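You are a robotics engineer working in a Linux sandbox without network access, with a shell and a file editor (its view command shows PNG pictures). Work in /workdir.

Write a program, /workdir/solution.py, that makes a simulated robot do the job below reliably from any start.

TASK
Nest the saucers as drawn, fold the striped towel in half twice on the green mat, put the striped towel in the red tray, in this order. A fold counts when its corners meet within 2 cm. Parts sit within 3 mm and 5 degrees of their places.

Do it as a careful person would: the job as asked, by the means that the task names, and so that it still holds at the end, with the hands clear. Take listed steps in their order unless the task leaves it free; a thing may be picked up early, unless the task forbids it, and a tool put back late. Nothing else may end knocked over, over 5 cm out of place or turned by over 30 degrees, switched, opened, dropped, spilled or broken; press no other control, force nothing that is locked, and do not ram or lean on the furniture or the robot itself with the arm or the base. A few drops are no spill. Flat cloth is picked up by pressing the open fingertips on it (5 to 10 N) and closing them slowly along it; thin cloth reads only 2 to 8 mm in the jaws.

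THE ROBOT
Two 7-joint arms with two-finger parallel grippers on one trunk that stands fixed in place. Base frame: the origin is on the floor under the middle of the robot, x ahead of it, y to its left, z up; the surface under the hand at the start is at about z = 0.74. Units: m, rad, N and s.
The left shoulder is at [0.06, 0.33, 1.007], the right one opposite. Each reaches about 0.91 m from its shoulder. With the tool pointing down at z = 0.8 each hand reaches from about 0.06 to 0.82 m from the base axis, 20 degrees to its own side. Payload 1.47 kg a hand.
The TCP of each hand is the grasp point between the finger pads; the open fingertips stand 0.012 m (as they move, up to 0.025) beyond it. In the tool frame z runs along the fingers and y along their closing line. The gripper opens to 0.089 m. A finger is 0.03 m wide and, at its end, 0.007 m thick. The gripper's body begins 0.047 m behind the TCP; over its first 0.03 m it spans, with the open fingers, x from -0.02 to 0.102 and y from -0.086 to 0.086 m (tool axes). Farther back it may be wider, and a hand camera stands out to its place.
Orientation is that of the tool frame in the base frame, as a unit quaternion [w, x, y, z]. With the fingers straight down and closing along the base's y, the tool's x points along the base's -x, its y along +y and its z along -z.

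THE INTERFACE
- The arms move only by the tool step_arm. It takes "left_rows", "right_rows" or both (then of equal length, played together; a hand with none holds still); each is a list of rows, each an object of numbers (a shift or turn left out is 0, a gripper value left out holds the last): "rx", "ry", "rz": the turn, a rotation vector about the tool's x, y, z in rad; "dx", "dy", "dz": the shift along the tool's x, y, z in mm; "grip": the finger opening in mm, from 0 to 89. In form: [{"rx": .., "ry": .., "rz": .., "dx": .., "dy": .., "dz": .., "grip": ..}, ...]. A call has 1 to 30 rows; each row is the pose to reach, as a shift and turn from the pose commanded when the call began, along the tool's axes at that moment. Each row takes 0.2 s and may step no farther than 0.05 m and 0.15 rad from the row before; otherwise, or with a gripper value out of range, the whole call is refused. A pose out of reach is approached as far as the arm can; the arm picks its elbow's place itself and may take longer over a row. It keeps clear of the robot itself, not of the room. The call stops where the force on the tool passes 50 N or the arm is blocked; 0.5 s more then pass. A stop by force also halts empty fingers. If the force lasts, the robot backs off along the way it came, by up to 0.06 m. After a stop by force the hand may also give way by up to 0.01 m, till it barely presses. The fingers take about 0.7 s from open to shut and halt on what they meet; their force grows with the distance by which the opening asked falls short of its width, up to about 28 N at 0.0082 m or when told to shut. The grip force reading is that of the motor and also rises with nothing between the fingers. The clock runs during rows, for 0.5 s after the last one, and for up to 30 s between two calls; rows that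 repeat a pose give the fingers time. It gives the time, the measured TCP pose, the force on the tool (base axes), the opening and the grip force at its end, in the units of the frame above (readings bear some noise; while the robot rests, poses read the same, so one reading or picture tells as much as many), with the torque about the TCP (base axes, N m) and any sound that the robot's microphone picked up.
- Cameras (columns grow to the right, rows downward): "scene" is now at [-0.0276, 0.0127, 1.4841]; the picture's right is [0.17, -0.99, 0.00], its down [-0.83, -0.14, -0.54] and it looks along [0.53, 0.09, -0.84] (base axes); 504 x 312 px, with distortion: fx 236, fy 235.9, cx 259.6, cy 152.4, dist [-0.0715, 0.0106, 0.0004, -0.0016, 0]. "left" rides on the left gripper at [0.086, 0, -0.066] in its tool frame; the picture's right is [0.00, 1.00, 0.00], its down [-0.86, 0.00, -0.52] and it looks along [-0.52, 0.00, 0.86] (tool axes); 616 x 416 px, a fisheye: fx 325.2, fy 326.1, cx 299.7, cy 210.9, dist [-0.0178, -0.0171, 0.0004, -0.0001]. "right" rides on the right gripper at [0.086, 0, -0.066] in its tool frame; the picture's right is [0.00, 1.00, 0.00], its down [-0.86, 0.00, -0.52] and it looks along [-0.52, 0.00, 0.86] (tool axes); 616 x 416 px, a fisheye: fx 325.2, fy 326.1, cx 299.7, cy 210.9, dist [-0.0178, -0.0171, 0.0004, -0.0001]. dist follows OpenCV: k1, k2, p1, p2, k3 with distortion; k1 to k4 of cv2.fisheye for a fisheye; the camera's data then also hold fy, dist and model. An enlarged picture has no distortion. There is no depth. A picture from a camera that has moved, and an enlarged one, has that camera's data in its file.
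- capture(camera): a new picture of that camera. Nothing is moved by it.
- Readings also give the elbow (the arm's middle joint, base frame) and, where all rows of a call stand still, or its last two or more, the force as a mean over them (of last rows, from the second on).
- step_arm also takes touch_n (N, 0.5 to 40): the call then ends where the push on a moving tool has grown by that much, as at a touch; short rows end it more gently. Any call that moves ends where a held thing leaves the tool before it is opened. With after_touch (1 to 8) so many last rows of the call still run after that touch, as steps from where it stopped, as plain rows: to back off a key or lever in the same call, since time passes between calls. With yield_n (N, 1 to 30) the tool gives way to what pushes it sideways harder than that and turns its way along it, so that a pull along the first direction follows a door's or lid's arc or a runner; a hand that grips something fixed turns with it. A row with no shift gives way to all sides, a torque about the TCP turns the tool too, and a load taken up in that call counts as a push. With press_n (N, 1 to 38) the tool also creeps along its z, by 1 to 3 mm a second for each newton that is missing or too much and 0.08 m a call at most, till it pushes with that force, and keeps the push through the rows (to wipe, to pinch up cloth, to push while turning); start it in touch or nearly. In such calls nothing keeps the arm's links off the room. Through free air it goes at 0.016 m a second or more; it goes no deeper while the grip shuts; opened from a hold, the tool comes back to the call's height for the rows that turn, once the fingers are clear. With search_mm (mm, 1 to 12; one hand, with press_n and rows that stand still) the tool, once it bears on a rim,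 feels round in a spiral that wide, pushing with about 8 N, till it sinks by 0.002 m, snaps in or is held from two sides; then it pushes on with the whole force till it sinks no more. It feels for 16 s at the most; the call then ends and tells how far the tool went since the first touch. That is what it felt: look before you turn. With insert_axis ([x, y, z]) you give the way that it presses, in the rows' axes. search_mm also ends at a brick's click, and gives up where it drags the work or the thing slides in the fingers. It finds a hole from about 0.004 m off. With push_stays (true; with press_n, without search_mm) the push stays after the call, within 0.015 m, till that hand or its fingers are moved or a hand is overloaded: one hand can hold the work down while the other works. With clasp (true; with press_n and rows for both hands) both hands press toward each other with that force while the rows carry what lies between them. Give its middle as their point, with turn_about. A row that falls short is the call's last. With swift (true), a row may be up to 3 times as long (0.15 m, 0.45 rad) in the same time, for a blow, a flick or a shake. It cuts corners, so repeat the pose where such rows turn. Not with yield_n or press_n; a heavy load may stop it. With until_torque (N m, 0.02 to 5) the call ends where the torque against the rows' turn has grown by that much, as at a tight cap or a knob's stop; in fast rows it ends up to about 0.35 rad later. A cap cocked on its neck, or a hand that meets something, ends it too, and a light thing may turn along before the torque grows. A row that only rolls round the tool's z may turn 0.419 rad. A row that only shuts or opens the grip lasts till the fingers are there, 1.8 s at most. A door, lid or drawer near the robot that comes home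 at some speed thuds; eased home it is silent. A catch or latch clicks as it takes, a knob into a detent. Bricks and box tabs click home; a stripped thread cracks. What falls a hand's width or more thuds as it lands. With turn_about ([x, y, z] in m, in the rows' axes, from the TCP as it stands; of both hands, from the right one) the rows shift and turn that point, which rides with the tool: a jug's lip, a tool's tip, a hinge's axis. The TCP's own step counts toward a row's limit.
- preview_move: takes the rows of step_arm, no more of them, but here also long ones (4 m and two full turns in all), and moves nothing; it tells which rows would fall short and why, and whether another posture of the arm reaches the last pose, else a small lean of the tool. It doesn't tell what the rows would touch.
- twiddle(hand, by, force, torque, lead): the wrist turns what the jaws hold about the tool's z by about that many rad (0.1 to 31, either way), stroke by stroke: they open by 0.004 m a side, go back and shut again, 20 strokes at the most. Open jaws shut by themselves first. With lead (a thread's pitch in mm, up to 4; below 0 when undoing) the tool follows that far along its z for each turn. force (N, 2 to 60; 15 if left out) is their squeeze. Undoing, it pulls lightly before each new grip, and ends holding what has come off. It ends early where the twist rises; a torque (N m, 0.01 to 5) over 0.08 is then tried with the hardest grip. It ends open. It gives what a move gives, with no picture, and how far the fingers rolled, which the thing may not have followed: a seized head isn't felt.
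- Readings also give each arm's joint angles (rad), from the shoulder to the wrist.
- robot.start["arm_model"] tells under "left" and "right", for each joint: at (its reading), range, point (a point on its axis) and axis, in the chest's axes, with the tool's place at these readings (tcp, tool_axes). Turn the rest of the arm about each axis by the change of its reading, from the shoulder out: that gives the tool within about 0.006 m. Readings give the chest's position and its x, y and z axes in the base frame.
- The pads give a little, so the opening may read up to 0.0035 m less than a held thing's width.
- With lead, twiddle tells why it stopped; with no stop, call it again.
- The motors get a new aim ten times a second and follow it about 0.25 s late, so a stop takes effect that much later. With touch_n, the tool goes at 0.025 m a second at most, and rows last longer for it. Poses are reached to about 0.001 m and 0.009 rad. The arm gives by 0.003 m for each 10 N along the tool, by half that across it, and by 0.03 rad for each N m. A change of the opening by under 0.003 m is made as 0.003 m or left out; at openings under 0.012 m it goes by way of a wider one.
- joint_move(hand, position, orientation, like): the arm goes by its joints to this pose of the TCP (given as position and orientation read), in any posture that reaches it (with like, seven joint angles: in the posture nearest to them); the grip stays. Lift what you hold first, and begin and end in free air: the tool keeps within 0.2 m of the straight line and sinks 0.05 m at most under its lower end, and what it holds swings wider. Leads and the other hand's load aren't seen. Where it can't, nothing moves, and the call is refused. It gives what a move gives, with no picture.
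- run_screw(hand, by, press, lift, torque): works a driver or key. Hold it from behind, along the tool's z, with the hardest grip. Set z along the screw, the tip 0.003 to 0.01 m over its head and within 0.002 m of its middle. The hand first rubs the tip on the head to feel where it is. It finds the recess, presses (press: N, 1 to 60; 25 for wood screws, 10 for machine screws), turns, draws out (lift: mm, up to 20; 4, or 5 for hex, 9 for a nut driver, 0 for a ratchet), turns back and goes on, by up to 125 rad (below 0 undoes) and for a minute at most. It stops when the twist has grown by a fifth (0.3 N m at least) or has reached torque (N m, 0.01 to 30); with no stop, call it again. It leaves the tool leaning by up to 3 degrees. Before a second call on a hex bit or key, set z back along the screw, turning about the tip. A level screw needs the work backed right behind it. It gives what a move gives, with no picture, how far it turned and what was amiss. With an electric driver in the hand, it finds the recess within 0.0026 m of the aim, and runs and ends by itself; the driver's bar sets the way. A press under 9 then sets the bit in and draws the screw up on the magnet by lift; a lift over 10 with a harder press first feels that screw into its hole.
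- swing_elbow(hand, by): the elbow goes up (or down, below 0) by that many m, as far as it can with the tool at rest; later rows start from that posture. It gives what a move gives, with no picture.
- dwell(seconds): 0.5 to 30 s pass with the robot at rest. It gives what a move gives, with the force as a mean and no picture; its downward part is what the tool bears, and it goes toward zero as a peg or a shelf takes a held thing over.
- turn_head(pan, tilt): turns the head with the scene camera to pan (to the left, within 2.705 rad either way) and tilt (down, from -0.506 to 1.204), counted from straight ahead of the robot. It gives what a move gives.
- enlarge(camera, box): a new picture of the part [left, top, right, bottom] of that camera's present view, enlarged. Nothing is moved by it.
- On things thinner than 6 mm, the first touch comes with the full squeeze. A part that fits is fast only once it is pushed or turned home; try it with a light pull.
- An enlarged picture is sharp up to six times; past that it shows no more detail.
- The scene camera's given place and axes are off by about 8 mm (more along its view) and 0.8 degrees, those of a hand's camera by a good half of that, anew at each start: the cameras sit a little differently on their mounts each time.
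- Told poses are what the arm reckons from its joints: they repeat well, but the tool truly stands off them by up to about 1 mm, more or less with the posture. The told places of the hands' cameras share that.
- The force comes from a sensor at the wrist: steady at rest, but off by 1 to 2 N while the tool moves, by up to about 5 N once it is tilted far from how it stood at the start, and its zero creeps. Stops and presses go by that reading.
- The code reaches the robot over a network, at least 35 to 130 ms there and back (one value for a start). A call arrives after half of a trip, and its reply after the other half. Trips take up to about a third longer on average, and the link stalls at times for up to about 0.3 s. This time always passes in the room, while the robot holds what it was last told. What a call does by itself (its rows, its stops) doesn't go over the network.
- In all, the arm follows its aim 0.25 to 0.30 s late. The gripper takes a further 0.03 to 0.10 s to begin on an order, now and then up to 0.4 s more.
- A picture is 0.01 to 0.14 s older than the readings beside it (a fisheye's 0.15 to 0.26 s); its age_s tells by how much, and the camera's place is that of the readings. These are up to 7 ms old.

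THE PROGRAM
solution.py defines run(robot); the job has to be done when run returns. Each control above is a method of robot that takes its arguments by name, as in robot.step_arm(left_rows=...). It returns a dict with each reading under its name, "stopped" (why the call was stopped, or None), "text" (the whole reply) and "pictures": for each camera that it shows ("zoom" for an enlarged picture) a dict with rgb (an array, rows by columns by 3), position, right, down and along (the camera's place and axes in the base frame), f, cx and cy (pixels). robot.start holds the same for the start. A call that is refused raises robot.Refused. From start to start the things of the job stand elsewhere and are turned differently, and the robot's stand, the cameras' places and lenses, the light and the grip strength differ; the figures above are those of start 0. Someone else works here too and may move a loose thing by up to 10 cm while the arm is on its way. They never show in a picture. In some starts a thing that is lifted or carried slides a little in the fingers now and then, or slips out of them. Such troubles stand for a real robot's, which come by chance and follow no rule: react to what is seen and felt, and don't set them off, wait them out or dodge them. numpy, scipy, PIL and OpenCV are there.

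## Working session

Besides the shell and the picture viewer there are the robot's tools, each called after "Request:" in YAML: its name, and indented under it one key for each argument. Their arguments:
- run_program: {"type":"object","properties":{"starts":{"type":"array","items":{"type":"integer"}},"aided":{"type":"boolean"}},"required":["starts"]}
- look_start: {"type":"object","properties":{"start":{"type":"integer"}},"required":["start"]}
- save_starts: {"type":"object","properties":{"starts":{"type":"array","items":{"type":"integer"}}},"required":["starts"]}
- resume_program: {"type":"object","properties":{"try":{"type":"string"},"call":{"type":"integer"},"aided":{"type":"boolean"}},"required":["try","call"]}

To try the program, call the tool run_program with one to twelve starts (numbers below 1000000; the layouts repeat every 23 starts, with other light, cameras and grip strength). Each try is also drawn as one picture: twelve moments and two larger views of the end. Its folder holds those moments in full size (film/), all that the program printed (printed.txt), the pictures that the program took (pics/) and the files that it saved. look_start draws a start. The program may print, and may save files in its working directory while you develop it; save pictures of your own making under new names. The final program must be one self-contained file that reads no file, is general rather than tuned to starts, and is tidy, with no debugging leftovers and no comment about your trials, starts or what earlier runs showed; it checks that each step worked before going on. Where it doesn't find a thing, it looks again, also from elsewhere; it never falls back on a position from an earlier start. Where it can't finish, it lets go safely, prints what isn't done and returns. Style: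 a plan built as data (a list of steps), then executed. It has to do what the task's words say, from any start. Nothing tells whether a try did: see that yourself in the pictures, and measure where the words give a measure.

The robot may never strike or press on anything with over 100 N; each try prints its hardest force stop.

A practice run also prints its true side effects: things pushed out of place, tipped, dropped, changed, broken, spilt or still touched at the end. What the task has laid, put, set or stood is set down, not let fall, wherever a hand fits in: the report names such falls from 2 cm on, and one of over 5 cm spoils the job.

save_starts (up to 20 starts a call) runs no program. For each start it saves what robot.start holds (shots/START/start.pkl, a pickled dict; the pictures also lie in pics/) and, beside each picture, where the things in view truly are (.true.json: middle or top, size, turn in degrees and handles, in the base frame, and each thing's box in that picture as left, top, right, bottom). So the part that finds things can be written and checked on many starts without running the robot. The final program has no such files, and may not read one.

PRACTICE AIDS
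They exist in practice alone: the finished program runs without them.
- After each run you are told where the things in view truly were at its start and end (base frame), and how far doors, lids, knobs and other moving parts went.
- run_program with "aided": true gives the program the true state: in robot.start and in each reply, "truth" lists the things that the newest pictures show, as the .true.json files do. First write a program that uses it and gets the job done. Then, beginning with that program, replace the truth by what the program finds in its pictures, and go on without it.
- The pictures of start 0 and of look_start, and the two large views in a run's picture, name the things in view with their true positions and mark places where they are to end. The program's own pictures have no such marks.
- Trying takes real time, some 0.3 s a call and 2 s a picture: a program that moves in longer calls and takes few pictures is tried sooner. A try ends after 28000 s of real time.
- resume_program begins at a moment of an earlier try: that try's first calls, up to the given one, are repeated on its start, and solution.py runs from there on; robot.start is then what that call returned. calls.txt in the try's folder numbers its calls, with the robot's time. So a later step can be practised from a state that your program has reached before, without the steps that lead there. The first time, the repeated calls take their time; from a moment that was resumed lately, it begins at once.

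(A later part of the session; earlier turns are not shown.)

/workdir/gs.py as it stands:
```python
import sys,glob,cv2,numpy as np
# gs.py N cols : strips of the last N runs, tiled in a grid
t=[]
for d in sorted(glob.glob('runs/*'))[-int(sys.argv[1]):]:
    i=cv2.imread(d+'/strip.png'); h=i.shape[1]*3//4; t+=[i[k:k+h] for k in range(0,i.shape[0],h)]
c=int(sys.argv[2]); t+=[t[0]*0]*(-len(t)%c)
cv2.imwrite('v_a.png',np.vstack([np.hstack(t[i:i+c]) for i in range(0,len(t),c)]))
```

```bash
cd /workdir; ls; ls src dev; wc -l src/*; cat b.sh lg.sh t.sh; cat src/i_fold.py
```

```text
__pycache__
b.sh
dev
ed.py
gs.py
hz.py
hz2.py
k1.py
k2.py
k3.py
kin.py
last.sh
lg.sh
mk.py
mont.py
pics
runs
sheet.py
shots
show.sh
sl.sh
solution.py
src
ss.py
st.py
start0
t.sh
v.sh
v_a.png
v_b.png
dev:
cam.py
e1.py
e10.py
e11.py
e12.py
e13.py
e14.py
e15.py
e16.py
e17.py
e18.py
e19.py
e2.py
e20.py
e21.py
e22.py
e23.py
e24.py
e25.py
e26.py
e27.py
e28.py
e3.py
e30.py
e31.py
e32.py
e33.py
e34.py
e35.py
e36.py
e37.py
e38.py
e39.py
e4.py
e40.py
e41.py
e42.py
e43.py
e44.py
e45.py
e46.py
e47.py
e48.py
e5.py
e6.py
e7.py
e8.py
e9.py
h1.py
h2.py
h3.py
h4.py
lay.py
m10.txt
m11.txt
m16.txt
m2.txt
m22.txt
m24.txt
m7.txt
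m9.txt
old_fold.py
old_fold2.py
p1.py
p2.py
p3.py
p4.py
p5.py
p6.py
p7.py
q.py
q2.py
q3.py
r0.py
rs.py
s1.py
s2.py
s3.py
sh1.py
t_bias.py
t_cand.py
tv.py
u1.py
u2.py
u3.py
v1.py
v2.py
v3.py
v4.py
w1.py
w2.py
w3.py
w3b.py
x0.py
x1.py
y1.py
y2.py
y3.py
y4.py
y5.py
z_log.py

src:
a_head.py
b_arms.py
c_view.py
d_mat.py
e_round.py
f_towel.py
g_job.py
h_nest.py
i_fold.py
j_plan.py
   58 src/a_head.py
  188 src/b_arms.py
   72 src/c_view.py
  146 src/d_mat.py
  145 src/e_round.py
   91 src/f_towel.py
   41 src/g_job.py
  250 src/h_nest.py
  301 src/i_fold.py
   41 src/j_plan.py
 1333 total
cd /workdir; (cat src/*.py dev/z_log.py; for f in $2; do cat dev/$f.py; done; echo "DEV=dict($1)") > solution.py; python3 -m py_compile solution.py && python3 -m pyflakes solution.py 2>/dev/null | head
for d in $(ls -d runs/* | tail -${1:-1}); do echo "== $d"; grep -vE "^  [0-9]" $d/log.txt | grep -E "${2:-.}" | cut -c1-240 | tr -s ' '; done
cd /workdir; sh lg.sh 1 "^(P|END|CRASH|  +#)"; rm -f v_a.png; python3 gs.py 1 ${1:-4} 2>/dev/null
# ---------------------------------------------------------------------------------------------- handling cloth

def see_towel(job, around=(0.0, 0.04), **camera_sides):
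    """Park the hands, facing as asked, and find the towel around a place, given from the mat's middle."""
    job.arms.park(**camera_sides)
    job.watched = job.mat.point(*around)
    job.towel_view = job.table_view()
    towel = find_towel(job.towel_view, job.mat)
    if towel is None:
        raise Trouble("the towel is not in sight")
    return towel


def press_on_towel(job, poses, gap, force):
    """Set the open fingertips down at these poses and press, unless the towel has been moved meanwhile."""
    arms = job.arms
    low = {}
    for hand, goal in poses.items():
        lean = within_reach(hand, goal)[4:]
        low[hand] = pose(goal[:3] + Z * (0.003 + 0.015 * np.linalg.norm(lean)), goal[3], lean, gap)
    arms.move({hand: shifted(goal, Z * 0.057) for hand, goal in low.items()}, grip=gap)
    arms.move({hand: shifted(goal, Z * 0.027) for hand, goal in low.items()}, 0.02)
    if has_moved(is_stripe, job.towel_view, job.table_view(), towel_ground(job.mat)):
        raise Trouble("the towel has been moved")
    arms.move(low, 0.02)
    arms.press(poses, force)


def closing_gaps(gap):
    return [float(narrower) for narrower in np.arange(gap - 3.1, 11, -3.1)] + [0.0, 0.0]


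def check_cloth_held(arms, hands):
    if min(arms.gap(hand) for hand in hands) < 0.8:
        raise Trouble("the towel is not in the fingers")


def pinch(job, poses, gap, force):
    """Gather a pleat of flat cloth between the fingers."""
    press_on_towel(job, poses, gap, force)
    job.arms.step({hand: [{"grip": narrower} for narrower in closing_gaps(gap)] for hand in poses}, press_n=force)


def bite(job, holds, inward, gap, force, cant, most_lean):
    """Take an edge: one finger holds the cloth down while the other, lower by cant, ploughs in under it.

    holds gives for each hand the place of the inner finger and the yaw."""
    def jaws(place, yaw, opening):
        lean = inward[:2] * min(most_lean, cant * 1000 / (max(opening, 8) + 7))
        across = tool_axes(yaw, lean)[:, 1]
        return pose(place - across * np.sign(across @ inward) * max(opening, 6) / 2000, yaw, lean)

    first = {hand: jaws(place, yaw, gap) for hand, (place, yaw) in holds.items()}
    press_on_towel(job, {hand: np.r_[at(start, TABLE), start[3:]] for hand, start in first.items()}, gap, force)
    job.arms.step({hand: [dict(row(first[hand], jaws(place, yaw, narrower)), grip=narrower)
                          for narrower in closing_gaps(gap)] for hand, (place, yaw) in holds.items()}, press_n=force)


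def shut_firmly(arms, hands):
    """Fingers may halt on cloth with hardly any squeeze; opened a little and shut again, they close fully."""
    arms.settle()
    for _ in range(3):
        weak = [hand for hand in hands if arms.readings[hand + "_finger_force"] < 12]
        if weak:
            arms.step({hand: [{"grip": arms.gap(hand) + 3.1}, {"grip": 0.0}] for hand in weak})


def lift_cloth(arms, hands):
    shut_firmly(arms, hands)
    arms.move({hand: np.r_[at(arms.pose(hand), TABLE + 0.046), arms.pose(hand)[3:]] for hand in hands}, 0.01, grip=0)
    check_cloth_held(arms, hands)


def carry_cloth(arms, paths, stride):
    stopped = arms.follow(paths, stride)
    if stopped:
        raise Trouble(f"carrying the towel was stopped: {stopped}")
    check_cloth_held(arms, paths)


def carry_stages(arms, stages, stride):
    carry_cloth(arms, {hand: [stage[hand] for stage in stages] for hand in stages[0]}, stride)


# ---------------------------------------------------------------------------------------------- folding

def folding_place(mat):
    """Where the open towel lies wholly on the mat and best within reach of both hands."""
    return np.array([np.clip(0.47, mat.centre[0] - 0.045, mat.centre[0] + 0.045),
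                     np.clip(0.0, mat.centre[1] - 0.025, mat.centre[1] + 0.025), TABLE])


def lies_ready(towel, mat):
    """Whether the towel lies open, smooth and square at the folding place."""
    return (towel.misfit(TOWEL_DEPTH + 0.002, TOWEL_WIDTH) < 0.01 and towel.left[1] > np.cos(0.07)
            and apart(towel.centre, folding_place(mat)) < 0.025)


def drag_in(job, towel):
    """Drag the towel onto the mat by the middle of its right edge."""
    arms = job.arms
    ahead = level(towel.far_right - towel.near_right)
    start = towel.far_right - ahead * TOWEL_DEPTH / 2 + leftward(ahead) * 0.03
    end = folding_place(job.mat) - Y * (TOWEL_WIDTH / 2 - 0.03)
    press_on_towel(job, {"right": pose(start + Z * 0.002, facing("right", leftward(ahead)))}, 89, 6)
    height = arms.pose("right")[2]
    for point in (start + (end - start) * [1, 0.55, 0], end):
        arms.move({"right": pose(at(point, height), facing("right", Y))}, 0.02, press_n=6)


def pull_edge(job, corners, outward, reach):
    """Press near two corners, and draw them taut to lie square, this far from the folding place."""
    arms = job.arms
    left = level(corners["left"] - corners["right"])
    inward = leftward(left) * (outward @ X)
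    press_on_towel(job, {hand: pose(corners[hand] + inward * 0.025 - left * SIDE[hand] * 0.035 + Z * 0.002,
                                    facing(hand, -left * SIDE[hand])) for hand in HANDS}, 20, 5)
    middle = folding_place(job.mat) + outward * (reach - 0.025)
    spare = max(0.0, (middle - (corners["left"] + corners["right"]) / 2) @ outward + 0.025)
    for short in (spare / 2, 0.0):
        arms.move({hand: pose(at(middle - outward * short + Y * SIDE[hand] * (TOWEL_WIDTH / 2 - 0.034),
                                 arms.pose(hand)[2]), facing(hand, -Y * SIDE[hand])) for hand in HANDS},
                  0.012, press_n=5)


def spread(job):
    """Bring the towel to the folding place, and draw it smooth by its far and its near corners."""
    towel = see_towel(job, left=-Y, right=Y)
    if towel.centre[1] - folding_place(job.mat)[1] > 0.06:
        drag_in(job, towel)
        towel = see_towel(job, left=-Y, right=Y)
    if not lies_ready(towel, job.mat):
        pull_edge(job, {"left": towel.far_left, "right": towel.far_right}, X, TOWEL_DEPTH / 2 + 0.035)
        towel = see_towel(job, left=-Y, right=Y)
        pull_edge(job, {"left": towel.near_left, "right": towel.near_right}, -X, TOWEL_DEPTH / 2)
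        if not lies_ready(see_towel(job, left=-X, right=X), job.mat):
            raise Trouble("the towel does not lie smooth on the mat")


def fold_across(job):
    """Lift the towel by its middle line till the halves hang together, and lay it down with the spine to the left.

    The line is a little askew. That sets the upper half ahead by what it gains as the inner layer of the next fold."""
    arms = job.arms
    ends = {"left": -1, "right": 1}
    towel = see_towel(job, left=-X, right=X)
    ahead = -leftward(towel.left)
    holds = {"left": (towel.near_left + towel.near_right) / 2 + ahead * 0.022 + towel.left * SKEW[0],
             "right": (towel.far_left + towel.far_right) / 2 - ahead * 0.022 + towel.left * SKEW[1]}
    pinch(job, {hand: pose(holds[hand] + Z * 0.002, facing(hand, ahead * ends[hand])) for hand in HANDS}, 44, 6)
    lift_cloth(arms, HANDS)

    def line(y, height, lean):
        middle = np.array([folding_place(job.mat)[0], y, TABLE + height])
        return {hand: pose(middle + X * end * apart(*holds.values()) / 2, facing(hand, X * end), -Y * lean)
                for hand, end in ends.items()}

    touchdown = max(-0.14, job.mat.centre[1] - 0.22)
    raised = {hand: pose(at(arms.pose(hand), TABLE + 0.15), arms.pose(hand)[3]) for hand in HANDS}
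    carry_stages(arms, [raised, line((towel.centre[1] + touchdown) / 2, 0.222, 0.0), line(touchdown, 0.222, 0.0)], 0.015)
    carry_stages(arms, [line(touchdown + 0.01, 0.205, 0.0), line(touchdown + 0.21, 0.008, 0.3)], 0.012)
    arms.grip(HANDS, 25)
    arms.draw_back(HANDS, 0.07)
    arms.move({"left": shifted(arms.pose("left"), Y * 0.1)})
    if see_towel(job, left=X, right=Y).misfit(TOWEL_DEPTH, TOWEL_WIDTH / 2) > 0.03:
        raise Trouble("the first fold does not lie right")


SPINE_LEAN = 0.7
SCOOP_LEAN, SCOOP_GAP = 0.85, 86
RAMP_HEIGHT = 0.105
SCOOP_AT, CORNER_WIDTH = 0.095, 0.042
SHORT = 0.0
SKEW = (0.0014, -0.0034)
SCOOP_DEPTH = 0.02
ASIDE = 0.006

# The way of the near edge over to the far one: the share of the distance, the height, the right hand's lean and the
# left hand's turn.
FLIP = ((0.06, 0.05, 0.68, 0.5), (0.185, 0.088, 0.5, 0.85), (0.35, 0.11, 0.25, 1.2), (0.6, 0.11, 0.0, 1.7),
        (0.85, 0.073, -0.28, 2.15), (1.0, 0.014, -0.4, 2.4))


def take_near_edge(job, towel):
    """The left hand raises the spine's near end; the right one slides a finger under both layers and grips them."""
    arms = job.arms
    ahead = towel.ahead
    left = leftward(ahead)
    spine = towel.near_left + ahead * 0.022 - left * 0.028

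    def holder(shift, height):
        return pose(spine + shift + Z * height, facing("left", ahead), -left * SPINE_LEAN)

    def scoop(depth, inward, height, gap=SCOOP_GAP, lean=SCOOP_LEAN):
        lower_tip = towel.near_right + ahead * depth + left * inward + Z * height
        middle = lower_tip + (ahead * np.cos(lean) + Z * np.sin(lean)) * (gap / 2000 + 0.007)
        return pose(middle, facing("right", left), ahead * lean, gap)

    bite(job, {"left": (spine, facing("left", ahead))}, -left, 44, 9, 0.005, 0.18)
    lift_cloth(arms, ["left"])
    carry_stages(arms, [{"left": holder(ahead * 0.01 - left * 0.03, RAMP_HEIGHT)}], 0.012)
    arms.move({"right": scoop(-0.04, -0.02, 0.12, lean=0.0)}, grip=SCOOP_GAP)
    arms.raise_elbow("right", 0.2)
    arms.follow({"right": [scoop(-0.05, 0.03, 0.02), scoop(-0.035, SCOOP_AT, 0.002)]}, 0.02)
    for inward in (SCOOP_AT, CORNER_WIDTH + 0.008):
        arms.move({"right": scoop(SCOOP_DEPTH, inward, 0.002)}, 0.01)
    arms.move({"left": holder(0.0, 0.04), "right": scoop(SCOOP_DEPTH + 0.003, CORNER_WIDTH, 0.003)}, 0.01)
    arms.step({"right": [dict(row(arms.pose("right"), scoop(SCOOP_DEPTH + 0.003, CORNER_WIDTH, 0.003, max(gap, 4))), grip=float(gap))
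                         for gap in [*range(SCOOP_GAP - 8, 10, -8), 0, 0]]})
    shut_firmly(arms, ["right"])
    towed = np.r_[at(arms.pose("right")[:3] - ahead * 0.025, TABLE + 0.018), arms.pose("right")[3:]]
    carry_stages(arms, [{"left": holder(-ahead * 0.025, 0.022), "right": towed}], 0.01)


def fold_ahead(job):
    """Take both layers by their near edge, draw them taut, and lay that edge on the far one."""
    arms = job.arms
    take_near_edge(job, see_towel(job, left=X, right=Y))
    towel = find_towel(job.table_view(), job.mat)
    if towel is None or abs(apart(towel.far_left, towel.far_right) - TOWEL_WIDTH / 2) > 0.03:
        raise Trouble("the towel's far edge is not in sight")
    left = level(towel.far_left - towel.far_right)
    ahead = -leftward(left)
    tips = {hand: at(arms.pose(hand), TABLE) for hand in HANDS}
    aside = (towel.far_right - tips["right"]) @ left + CORNER_WIDTH + ASIDE
    ways = {hand: ahead * (2 * (towel.far_right - tips[hand]) @ ahead - TOWEL_DEPTH - SHORT) + left * aside for hand in HANDS}
    carry_stages(arms, [{
        "left": pose(tips["left"] + ways["left"] * share + Z * (height + 0.005), facing("left", ahead) + turn,
                     -left * SPINE_LEAN),
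        "right": pose(tips["right"] + ways["right"] * share + Z * height, facing("right", left), ahead * lean),
    } for share, height, lean, turn in FLIP], 0.012)
    arms.grip(HANDS, 25)
    arms.follow({"left": [shifted(arms.pose("left"), -arms.axes("left")[:, 2] * back) for back in (0.03, 0.08)],
                 "right": [shifted(arms.pose("right"), ahead * on + Z * up) for on, up in ((0.012, 0.02), (0.02, 0.07))]},
                0.012)
    if see_towel(job, left=Y).misfit(TOWEL_DEPTH / 2, TOWEL_WIDTH / 2) > 0.035:
        raise Trouble("the second fold does not lie right")


# ---------------------------------------------------------------------------------------------- into the tray

BY_THE_TRAY = (0.12, 0.2)
WAIT_X = 0.75
PUSH = (0.008, 0.018)


def see_tray(job):
    """Find the tray; it may have been moved."""
    for half in (0.22, 0.35):
        tray = find_tray(job.eyes.enlarge(at(job.mat.point(0.2, 0.375), TRAY_RIM), half, half))
        if tray is not None:
            return tray
    raise Trouble("the red tray is not in sight")


def line_up(job):
    """Slide the folded towel, flat under the fingertips, till it lies beside the tray with its last fold toward it."""
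    arms = job.arms
    for _ in range(3):
        towel, tray = see_towel(job, BY_THE_TRAY, left=Y), see_tray(job)
        place = at(tray.point(0.0, -0.225), TABLE)
        place[0] = min(place[0], WAIT_X)
        on_the_tray = tray.inset(towel[:4]).max() > 0.0
        if on_the_tray or (apart(towel.centre, place) < 0.015 and towel.left @ tray.axes[0] > np.cos(0.14)):
            return towel, tray
        press_on_towel(job, {"left": pose(towel.centre + Z * 0.006, facing("left", towel.left))}, 89, 5)
        for point in (towel.centre, place):
            arms.move({"left": pose(at(point, arms.pose("left")[2]), facing("left", tray.axes[0]))}, 0.02, press_n=5)
    raise Trouble("the towel does not lie ready beside the tray")


def stow(job):
    """Draw the folded towel by its last fold over the tray's side wall, and push it back to even it at that wall."""
    arms = job.arms
    towel, tray = line_up(job)
    forward = leftward(towel.left)
    place = (towel.near_left + towel.near_right) / 2 - forward * 0.03
    bite(job, {"left": (place, facing("left", towel.left))}, -forward, 46, 9, 0.007, 0.18)
    lift_cloth(arms, ["left"])

    def over(left, height, lean=0.2):
        return pose(at(tray.point(0.0, left), TABLE + height), facing("left", tray.axes[0]), -tray.axes[1] * lean)

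    way = [over(left, height) for left, height in ((-0.14, 0.06), (-0.06, 0.06), (-0.02, 0.045))
           if left > tray.local(place)[1]]
    carry_cloth(arms, {"left": way + [over(0.06, 0.04), over(0.06, 0.014, 0.6)]}, 0.02)
    for left in PUSH:
        carry_cloth(arms, {"left": [over(left, 0.014, 0.6)]}, 0.01)
    arms.grip(["left"], 22)
    arms.draw_back(["left"], 0.08)
    towel, tray = see_towel(job, (0.2, 0.375), left=-Y), see_tray(job)
    if tray.inset(towel[:4]).min() < -0.02:
        raise Trouble("the towel does not lie in the tray")


def check_stack(job):
    """See that the stack still stands whole."""
    look_for(job, "lid", [job.stack.centre], lambda place: -PI / 2)
    job.arms.park()
```

```bash
cd /workdir; cat src/a_head.py src/b_arms.py src/g_job.py src/j_plan.py
```

```text
"""Nest the saucers, fold the striped towel twice on the green mat, and put it in the red tray.

Lengths are in metres and angles in radians; finger gaps are in millimetres, as the robot takes them.
"""
from collections import namedtuple

import cv2
import numpy as np
from scipy.optimize import least_squares
from scipy.spatial.transform import Rotation

PI = np.pi
X, Y, Z = np.eye(3)
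HANDS = ("left", "right")

TABLE = 0.740
BOARD = TABLE + 0.006
MAT_SIZE = np.array([0.40, 0.48])
TRAY_SIZE = np.array([0.27, 0.21])
TRAY_RIM = TABLE + 0.025
TOWEL_DEPTH, TOWEL_WIDTH = 0.30, 0.42


class Trouble(Exception):
    """A step did not go as it should."""


def level(vector):
    """The horizontal unit vector along a vector."""
    flat = np.array([vector[0], vector[1], 0.0])
    return flat / np.linalg.norm(flat)


def leftward(vector):
    return np.cross(Z, vector)


def heading(vector):
    return np.arctan2(vector[1], vector[0])


def along(angle):
    return np.array([np.cos(angle), np.sin(angle), 0.0])


def at(point, height):
    return np.array([point[0], point[1], height])


def apart(a, b):
    """The horizontal distance between two points."""
    return float(np.hypot(a[0] - b[0], a[1] - b[1]))


def unit(vectors):
    return vectors / np.linalg.norm(vectors, axis=-1, keepdims=True)


# ---------------------------------------------------------------------------------------------- arms

FINGER = 0.024
WRIST_TO_TIPS = 0.271
COMFORTABLE_REACH = 0.695
SHORTEST_REACH = 0.21
SHOULDERS = {"left": np.array([0.06, 0.33, 1.007]), "right": np.array([0.06, -0.33, 1.007])}
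SIDE = {"left": 1, "right": -1}
PARKED_JOINTS = [-0.46, -0.3, 0.0, 2.2, 0.0, 1.2, -0.46]


def finger_length(gap):
    """How far the fingertips stand beyond the TCP at this gap."""
    return float(np.interp(gap, [0, 6, 15, 30, 45, 60, 75, 89],
                           [0.0242, 0.0249, 0.0253, 0.0249, 0.0235, 0.0211, 0.0172, 0.0122]))


def tool_axes(yaw, lean):
    """The axes of a tool that points down, is turned by yaw, and whose fingers lean along the vector lean."""
    tilt = Rotation.from_rotvec([lean[1], -lean[0], 0.0])
    return (tilt * Rotation.from_euler("z", yaw)).as_matrix() @ np.diag([-1.0, 1.0, -1.0])


def lean_of(direction):
    """The lean that points the fingers along this direction."""
    sideways = np.hypot(direction[0], direction[1])
    return direction[:2] / max(sideways, 1e-9) * np.arctan2(sideways, -direction[2])


def facing(hand, camera_side):
    """The yaw, within the wrist's range, that puts the hand's camera on this side of the fingers."""
    yaw = heading(camera_side) - PI
    return yaw + 2 * PI * np.round((2.6 * SIDE[hand] - yaw) / (2 * PI))


def pose(point, yaw, lean=(0.0, 0.0), gap=None):
    """A hand's pose: the point between its fingertips, its yaw and its lean. Wide jaws are shorter: give their gap."""
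    shortfall = 0.0 if gap is None else FINGER - finger_length(gap)
    return np.r_[point + tool_axes(yaw, lean)[:, 2] * shortfall, yaw, lean[0], lean[1]]


def shifted(hand_pose, shift):
    return np.r_[hand_pose[:3] + shift, hand_pose[3:]]


def within_reach(hand, hand_pose):
    """The pose, with the fingers leaning outward or inward as much as the arm needs to get there."""
    lean = hand_pose[4:].copy()
    for _ in range(80):
        wrist = hand_pose[:3] - tool_axes(hand_pose[3], lean)[:, 2] * WRIST_TO_TIPS - SHOULDERS[hand]
        if np.linalg.norm(wrist) > COMFORTABLE_REACH:
            lean += 0.01 * X[:2]
        elif np.hypot(wrist[0], wrist[1]) < SHORTEST_REACH:
            lean -= 0.01 * level(hand_pose[:3] - SHOULDERS[hand])[:2]
        else:
            break
    return np.r_[hand_pose[:4], lean]


def row(start, goal):
    """The row of step_arm that leads from one pose to another."""
    first, last = tool_axes(start[3], start[4:]), tool_axes(goal[3], goal[4:])
    shift = first.T @ (goal[:3] - last[:, 2] * FINGER - start[:3] + first[:, 2] * FINGER)
    turn = Rotation.from_matrix(first.T @ last).as_rotvec()
    return dict(zip(("dx", "dy", "dz", "rx", "ry", "rz"), map(float, np.r_[shift * 1000, turn])))


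def in_rows(starts, goals, stride):
    """The way from one pose for each hand to another, in steps that are short enough for a row."""
    change = goals - starts
    turn = np.abs(change[:, 3]) + 1.2 * np.linalg.norm(change[:, 4:], axis=1)
    count = int(max(np.linalg.norm(change[:, :3], axis=1).max() / stride, turn.max() / 0.13)) + 1
    return list(np.linspace(starts, goals, count + 1)[1:])


class Arms:
    """Both arms, moved by poses in the base frame."""

    def __init__(self, robot):
        self.robot = robot
        self.readings = robot.start

    def pose(self, hand):
        w, x, y, z = self.readings[hand + "_orientation"]
        axes = Rotation.from_quat([x, y, z, w]).as_matrix()
        lean = lean_of(axes[:, 2])
        upright = np.diag([-1.0, 1.0, -1.0]) @ tool_axes(0.0, lean).T @ axes
        point = np.array(self.readings[hand + "_position"]) + axes[:, 2] * FINGER
        return np.r_[point, facing(hand, upright[:, 0]), lean]

    def axes(self, hand):
        now = self.pose(hand)
        return tool_axes(now[3], now[4:])

    def gap(self, hand):
        return self.readings[hand + "_opening"] * 1000

    def holds(self, hand):
        return self.gap(hand) > 0.8 and self.readings[hand + "_finger_force"] > 3

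    def step(self, rows, **options):
        """One call of step_arm. Returns why it stopped early, or None."""
        self.readings = self.robot.step_arm(**{hand + "_rows": rows[hand] for hand in rows}, **options)
        return self.readings["stopped"]

    def follow(self, paths, stride=0.04, grip=None, **options):
        """Lead the hands together through lists of poses, a stride a row. Returns why they stopped early, or None."""
        hands = list(paths)
        keys = np.array([[self.pose(hand)] + list(paths[hand]) for hand in hands]).swapaxes(0, 1)
        track = [keys[0]]
        for a, b in zip(keys[:-1], keys[1:]):
            for goal in in_rows(a, b, stride):
                track += in_rows(track[-1], np.array([within_reach(*pair) for pair in zip(hands, goal)]), stride)
        track = track[1:]
        while track:
            count = min(len(track), 30)
            while np.abs(track[count - 1][:, 3] - track[0][:, 3]).max() > 2.6:
                count -= 1
            part, track = track[:count], track[count:]
            rows = {hand: [row(self.pose(hand), goal[i]) for goal in part] for i, hand in enumerate(hands)}
            if grip is not None:
                rows = {hand: [dict(entry, grip=float(grip)) for entry in rows[hand]] for hand in hands}
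            stopped = self.step(rows, **options)
            if stopped:
                return stopped
            for i, hand in enumerate(hands):
                if np.linalg.norm(self.pose(hand)[:3] - part[-1][i, :3]) > 0.012 and "press_n" not in options:
                    raise Trouble(f"the {hand} hand does not get to {np.round(part[-1][i, :3], 2)}")
        return None

    def move(self, goals, stride=0.04, **options):
        return self.follow({hand: [goal] for hand, goal in goals.items()}, stride, **options)

    def grip(self, hands, gap):
        self.step({hand: [{"grip": float(gap)}] * 2 for hand in hands})

    def settle(self):
        self.readings = self.robot.dwell(seconds=0.5)

    def press(self, hands, force):
        self.step({hand: [{}] * 5 for hand in hands}, press_n=force)

    def raise_elbow(self, hand, by):
        self.readings = self.robot.swing_elbow(hand=hand, by=by)

    def rise(self, hands, height, stride=0.025):
        """Go straight up to a height, whatever drops from the fingers on the way."""
        for _ in range(3):
            low = [hand for hand in hands if self.pose(hand)[2] < height - 0.005]
            if not low or not self.move({hand: np.r_[at(self.pose(hand), height), self.pose(hand)[3:]]
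                                         for hand in low}, stride):
                return

    def draw_back(self, hands, distance):
        """Draw the fingers back along their own length."""
        self.move({hand: shifted(self.pose(hand), -self.axes(hand)[:, 2] * distance) for hand in hands}, 0.02)

    def parked(self, hand, camera_side=X):
        yaw = np.clip(facing(hand, camera_side) * SIDE[hand], 1.2, 5.0) * SIDE[hand]
        return pose(np.array([0.40, 0.50 * SIDE[hand], 0.98]), yaw)

    def park(self, **camera_sides):
        """Take the hands out of the scene camera's view, and turn those named toward facing as asked."""
        self.rise(HANDS, TABLE + 0.13)
        goals = {hand: self.parked(hand, camera_sides.get(hand, -along(self.pose(hand)[3]))) for hand in HANDS}
        clear = {hand: shifted(self.pose(hand), Y * SIDE[hand] * 0.14 + Z * 0.04) for hand in HANDS
                 if self.pose(hand)[1] * SIDE[hand] < 0.25}
        if len(clear) == 2:
            self.move(clear)
        goals = {hand: goal for hand, goal in goals.items() if np.abs(goal - self.pose(hand)).max() > 0.02}
        if goals:
            self.move(goals)
        for hand in HANDS:
            if abs(self.readings[hand + "_joint angles"][2]) > 0.3:
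                self.take_posture(hand, self.pose(hand))

    def take_posture(self, hand, goal):
        """Go to a parked pose by the joints, with the elbow up and the wrist not wound round."""
        x, y, z, w = Rotation.from_matrix(tool_axes(goal[3], goal[4:])).as_quat()
        like = PARKED_JOINTS[:6] + [PARKED_JOINTS[6] + abs(goal[3]) - PI]
        self.readings = self.robot.joint_move(hand=hand, position=list(goal[:3] + Z * FINGER),
                                              orientation=[w, x, y, z], like=like)

    def unwind(self):
        for hand in HANDS:
            self.take_posture(hand, self.parked(hand))


# ---------------------------------------------------------------------------------------------- the job's state

class Job:
    """The robot, and what is known about the table."""

    def __init__(self, robot):
        self.arms, self.eyes = Arms(robot), Eyes(robot)
        self.mat = None
        self.stack = None
        self.nested = []
        self.handled = set()
        self.watched = None
        self.towel_view = None

    def hand_view(self):
        self.arms.settle()
        return self.eyes.look("right")

    def table_view(self):
        return self.eyes.enlarge(self.watched, 0.25, 0.30)


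def survey(job):
    """Find the mat, and learn from its edges how the cameras sit on their mounts."""
    arms, eyes = job.arms, job.eyes
    arms.unwind()
    for aim in ((0.5, 0.0), (0.5, -0.3), (0.5, 0.3), (0.8, 0.0)):
        mat = rough_mat(eyes.aim_head(aim))
        if mat is not None:
            break
    else:
        raise Trouble("the green mat is not in sight")
    eyes.aim_head(mat.centre)
    views = [eyes.enlarge(mat.point(0.0, 0.04), 0.25, 0.30)]
    for yaw, ahead, height in ((-1.5 * PI, 0.0, 0.96), (-PI, -0.02, 0.96), (-0.3, 0.03, 0.90), (-PI / 2, 0.0, 0.96)):
        arms.move({"right": pose(at(mat.point(ahead, -0.14), height), yaw)}, grip=89)
        views.append(job.hand_view())
    job.mat, mounts = calibrate(views, mat)
    eyes.mounts.update(mounts)


# ---------------------------------------------------------------------------------------------- the plan

Step = namedtuple("Step", "title action arguments tries")

PLAN = [
    Step("survey the table", survey, (), 3),
    *[Step(f"nest the {name} part", nest, (name,), 5) for name in NESTING_ORDER],
    Step("spread the towel on the mat", spread, (), 3),
    Step("fold the towel once", fold_across, (), 1),
    Step("fold the towel again", fold_ahead, (), 1),
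    Step("put the towel in the tray", stow, (), 1),
]


def let_go(job):
    """Set down whatever is held, open the hands and take them clear."""
    arms = job.arms
    try:
        for hand in HANDS:
            if arms.holds(hand):
                arms.move({hand: np.r_[at(arms.pose(hand), TABLE), arms.pose(hand)[3:]]}, 0.01, touch_n=4)
                arms.grip([hand], min(arms.gap(hand) + 20, 89))
        arms.park()
    except (Trouble, arms.robot.Refused):
        arms.unwind()


def run(robot):
    job = Job(robot)
    for number, step in enumerate(PLAN):
        for _ in range(step.tries):
            try:
                step.action(job, *step.arguments)
                break
            except (Trouble, robot.Refused) as trouble:
                print(f"{step.title}: {trouble}")
                let_go(job)
        else:
            print("Not done:", "; ".join(later.title for later in PLAN[number:]))
            return
    print("Done.")
```

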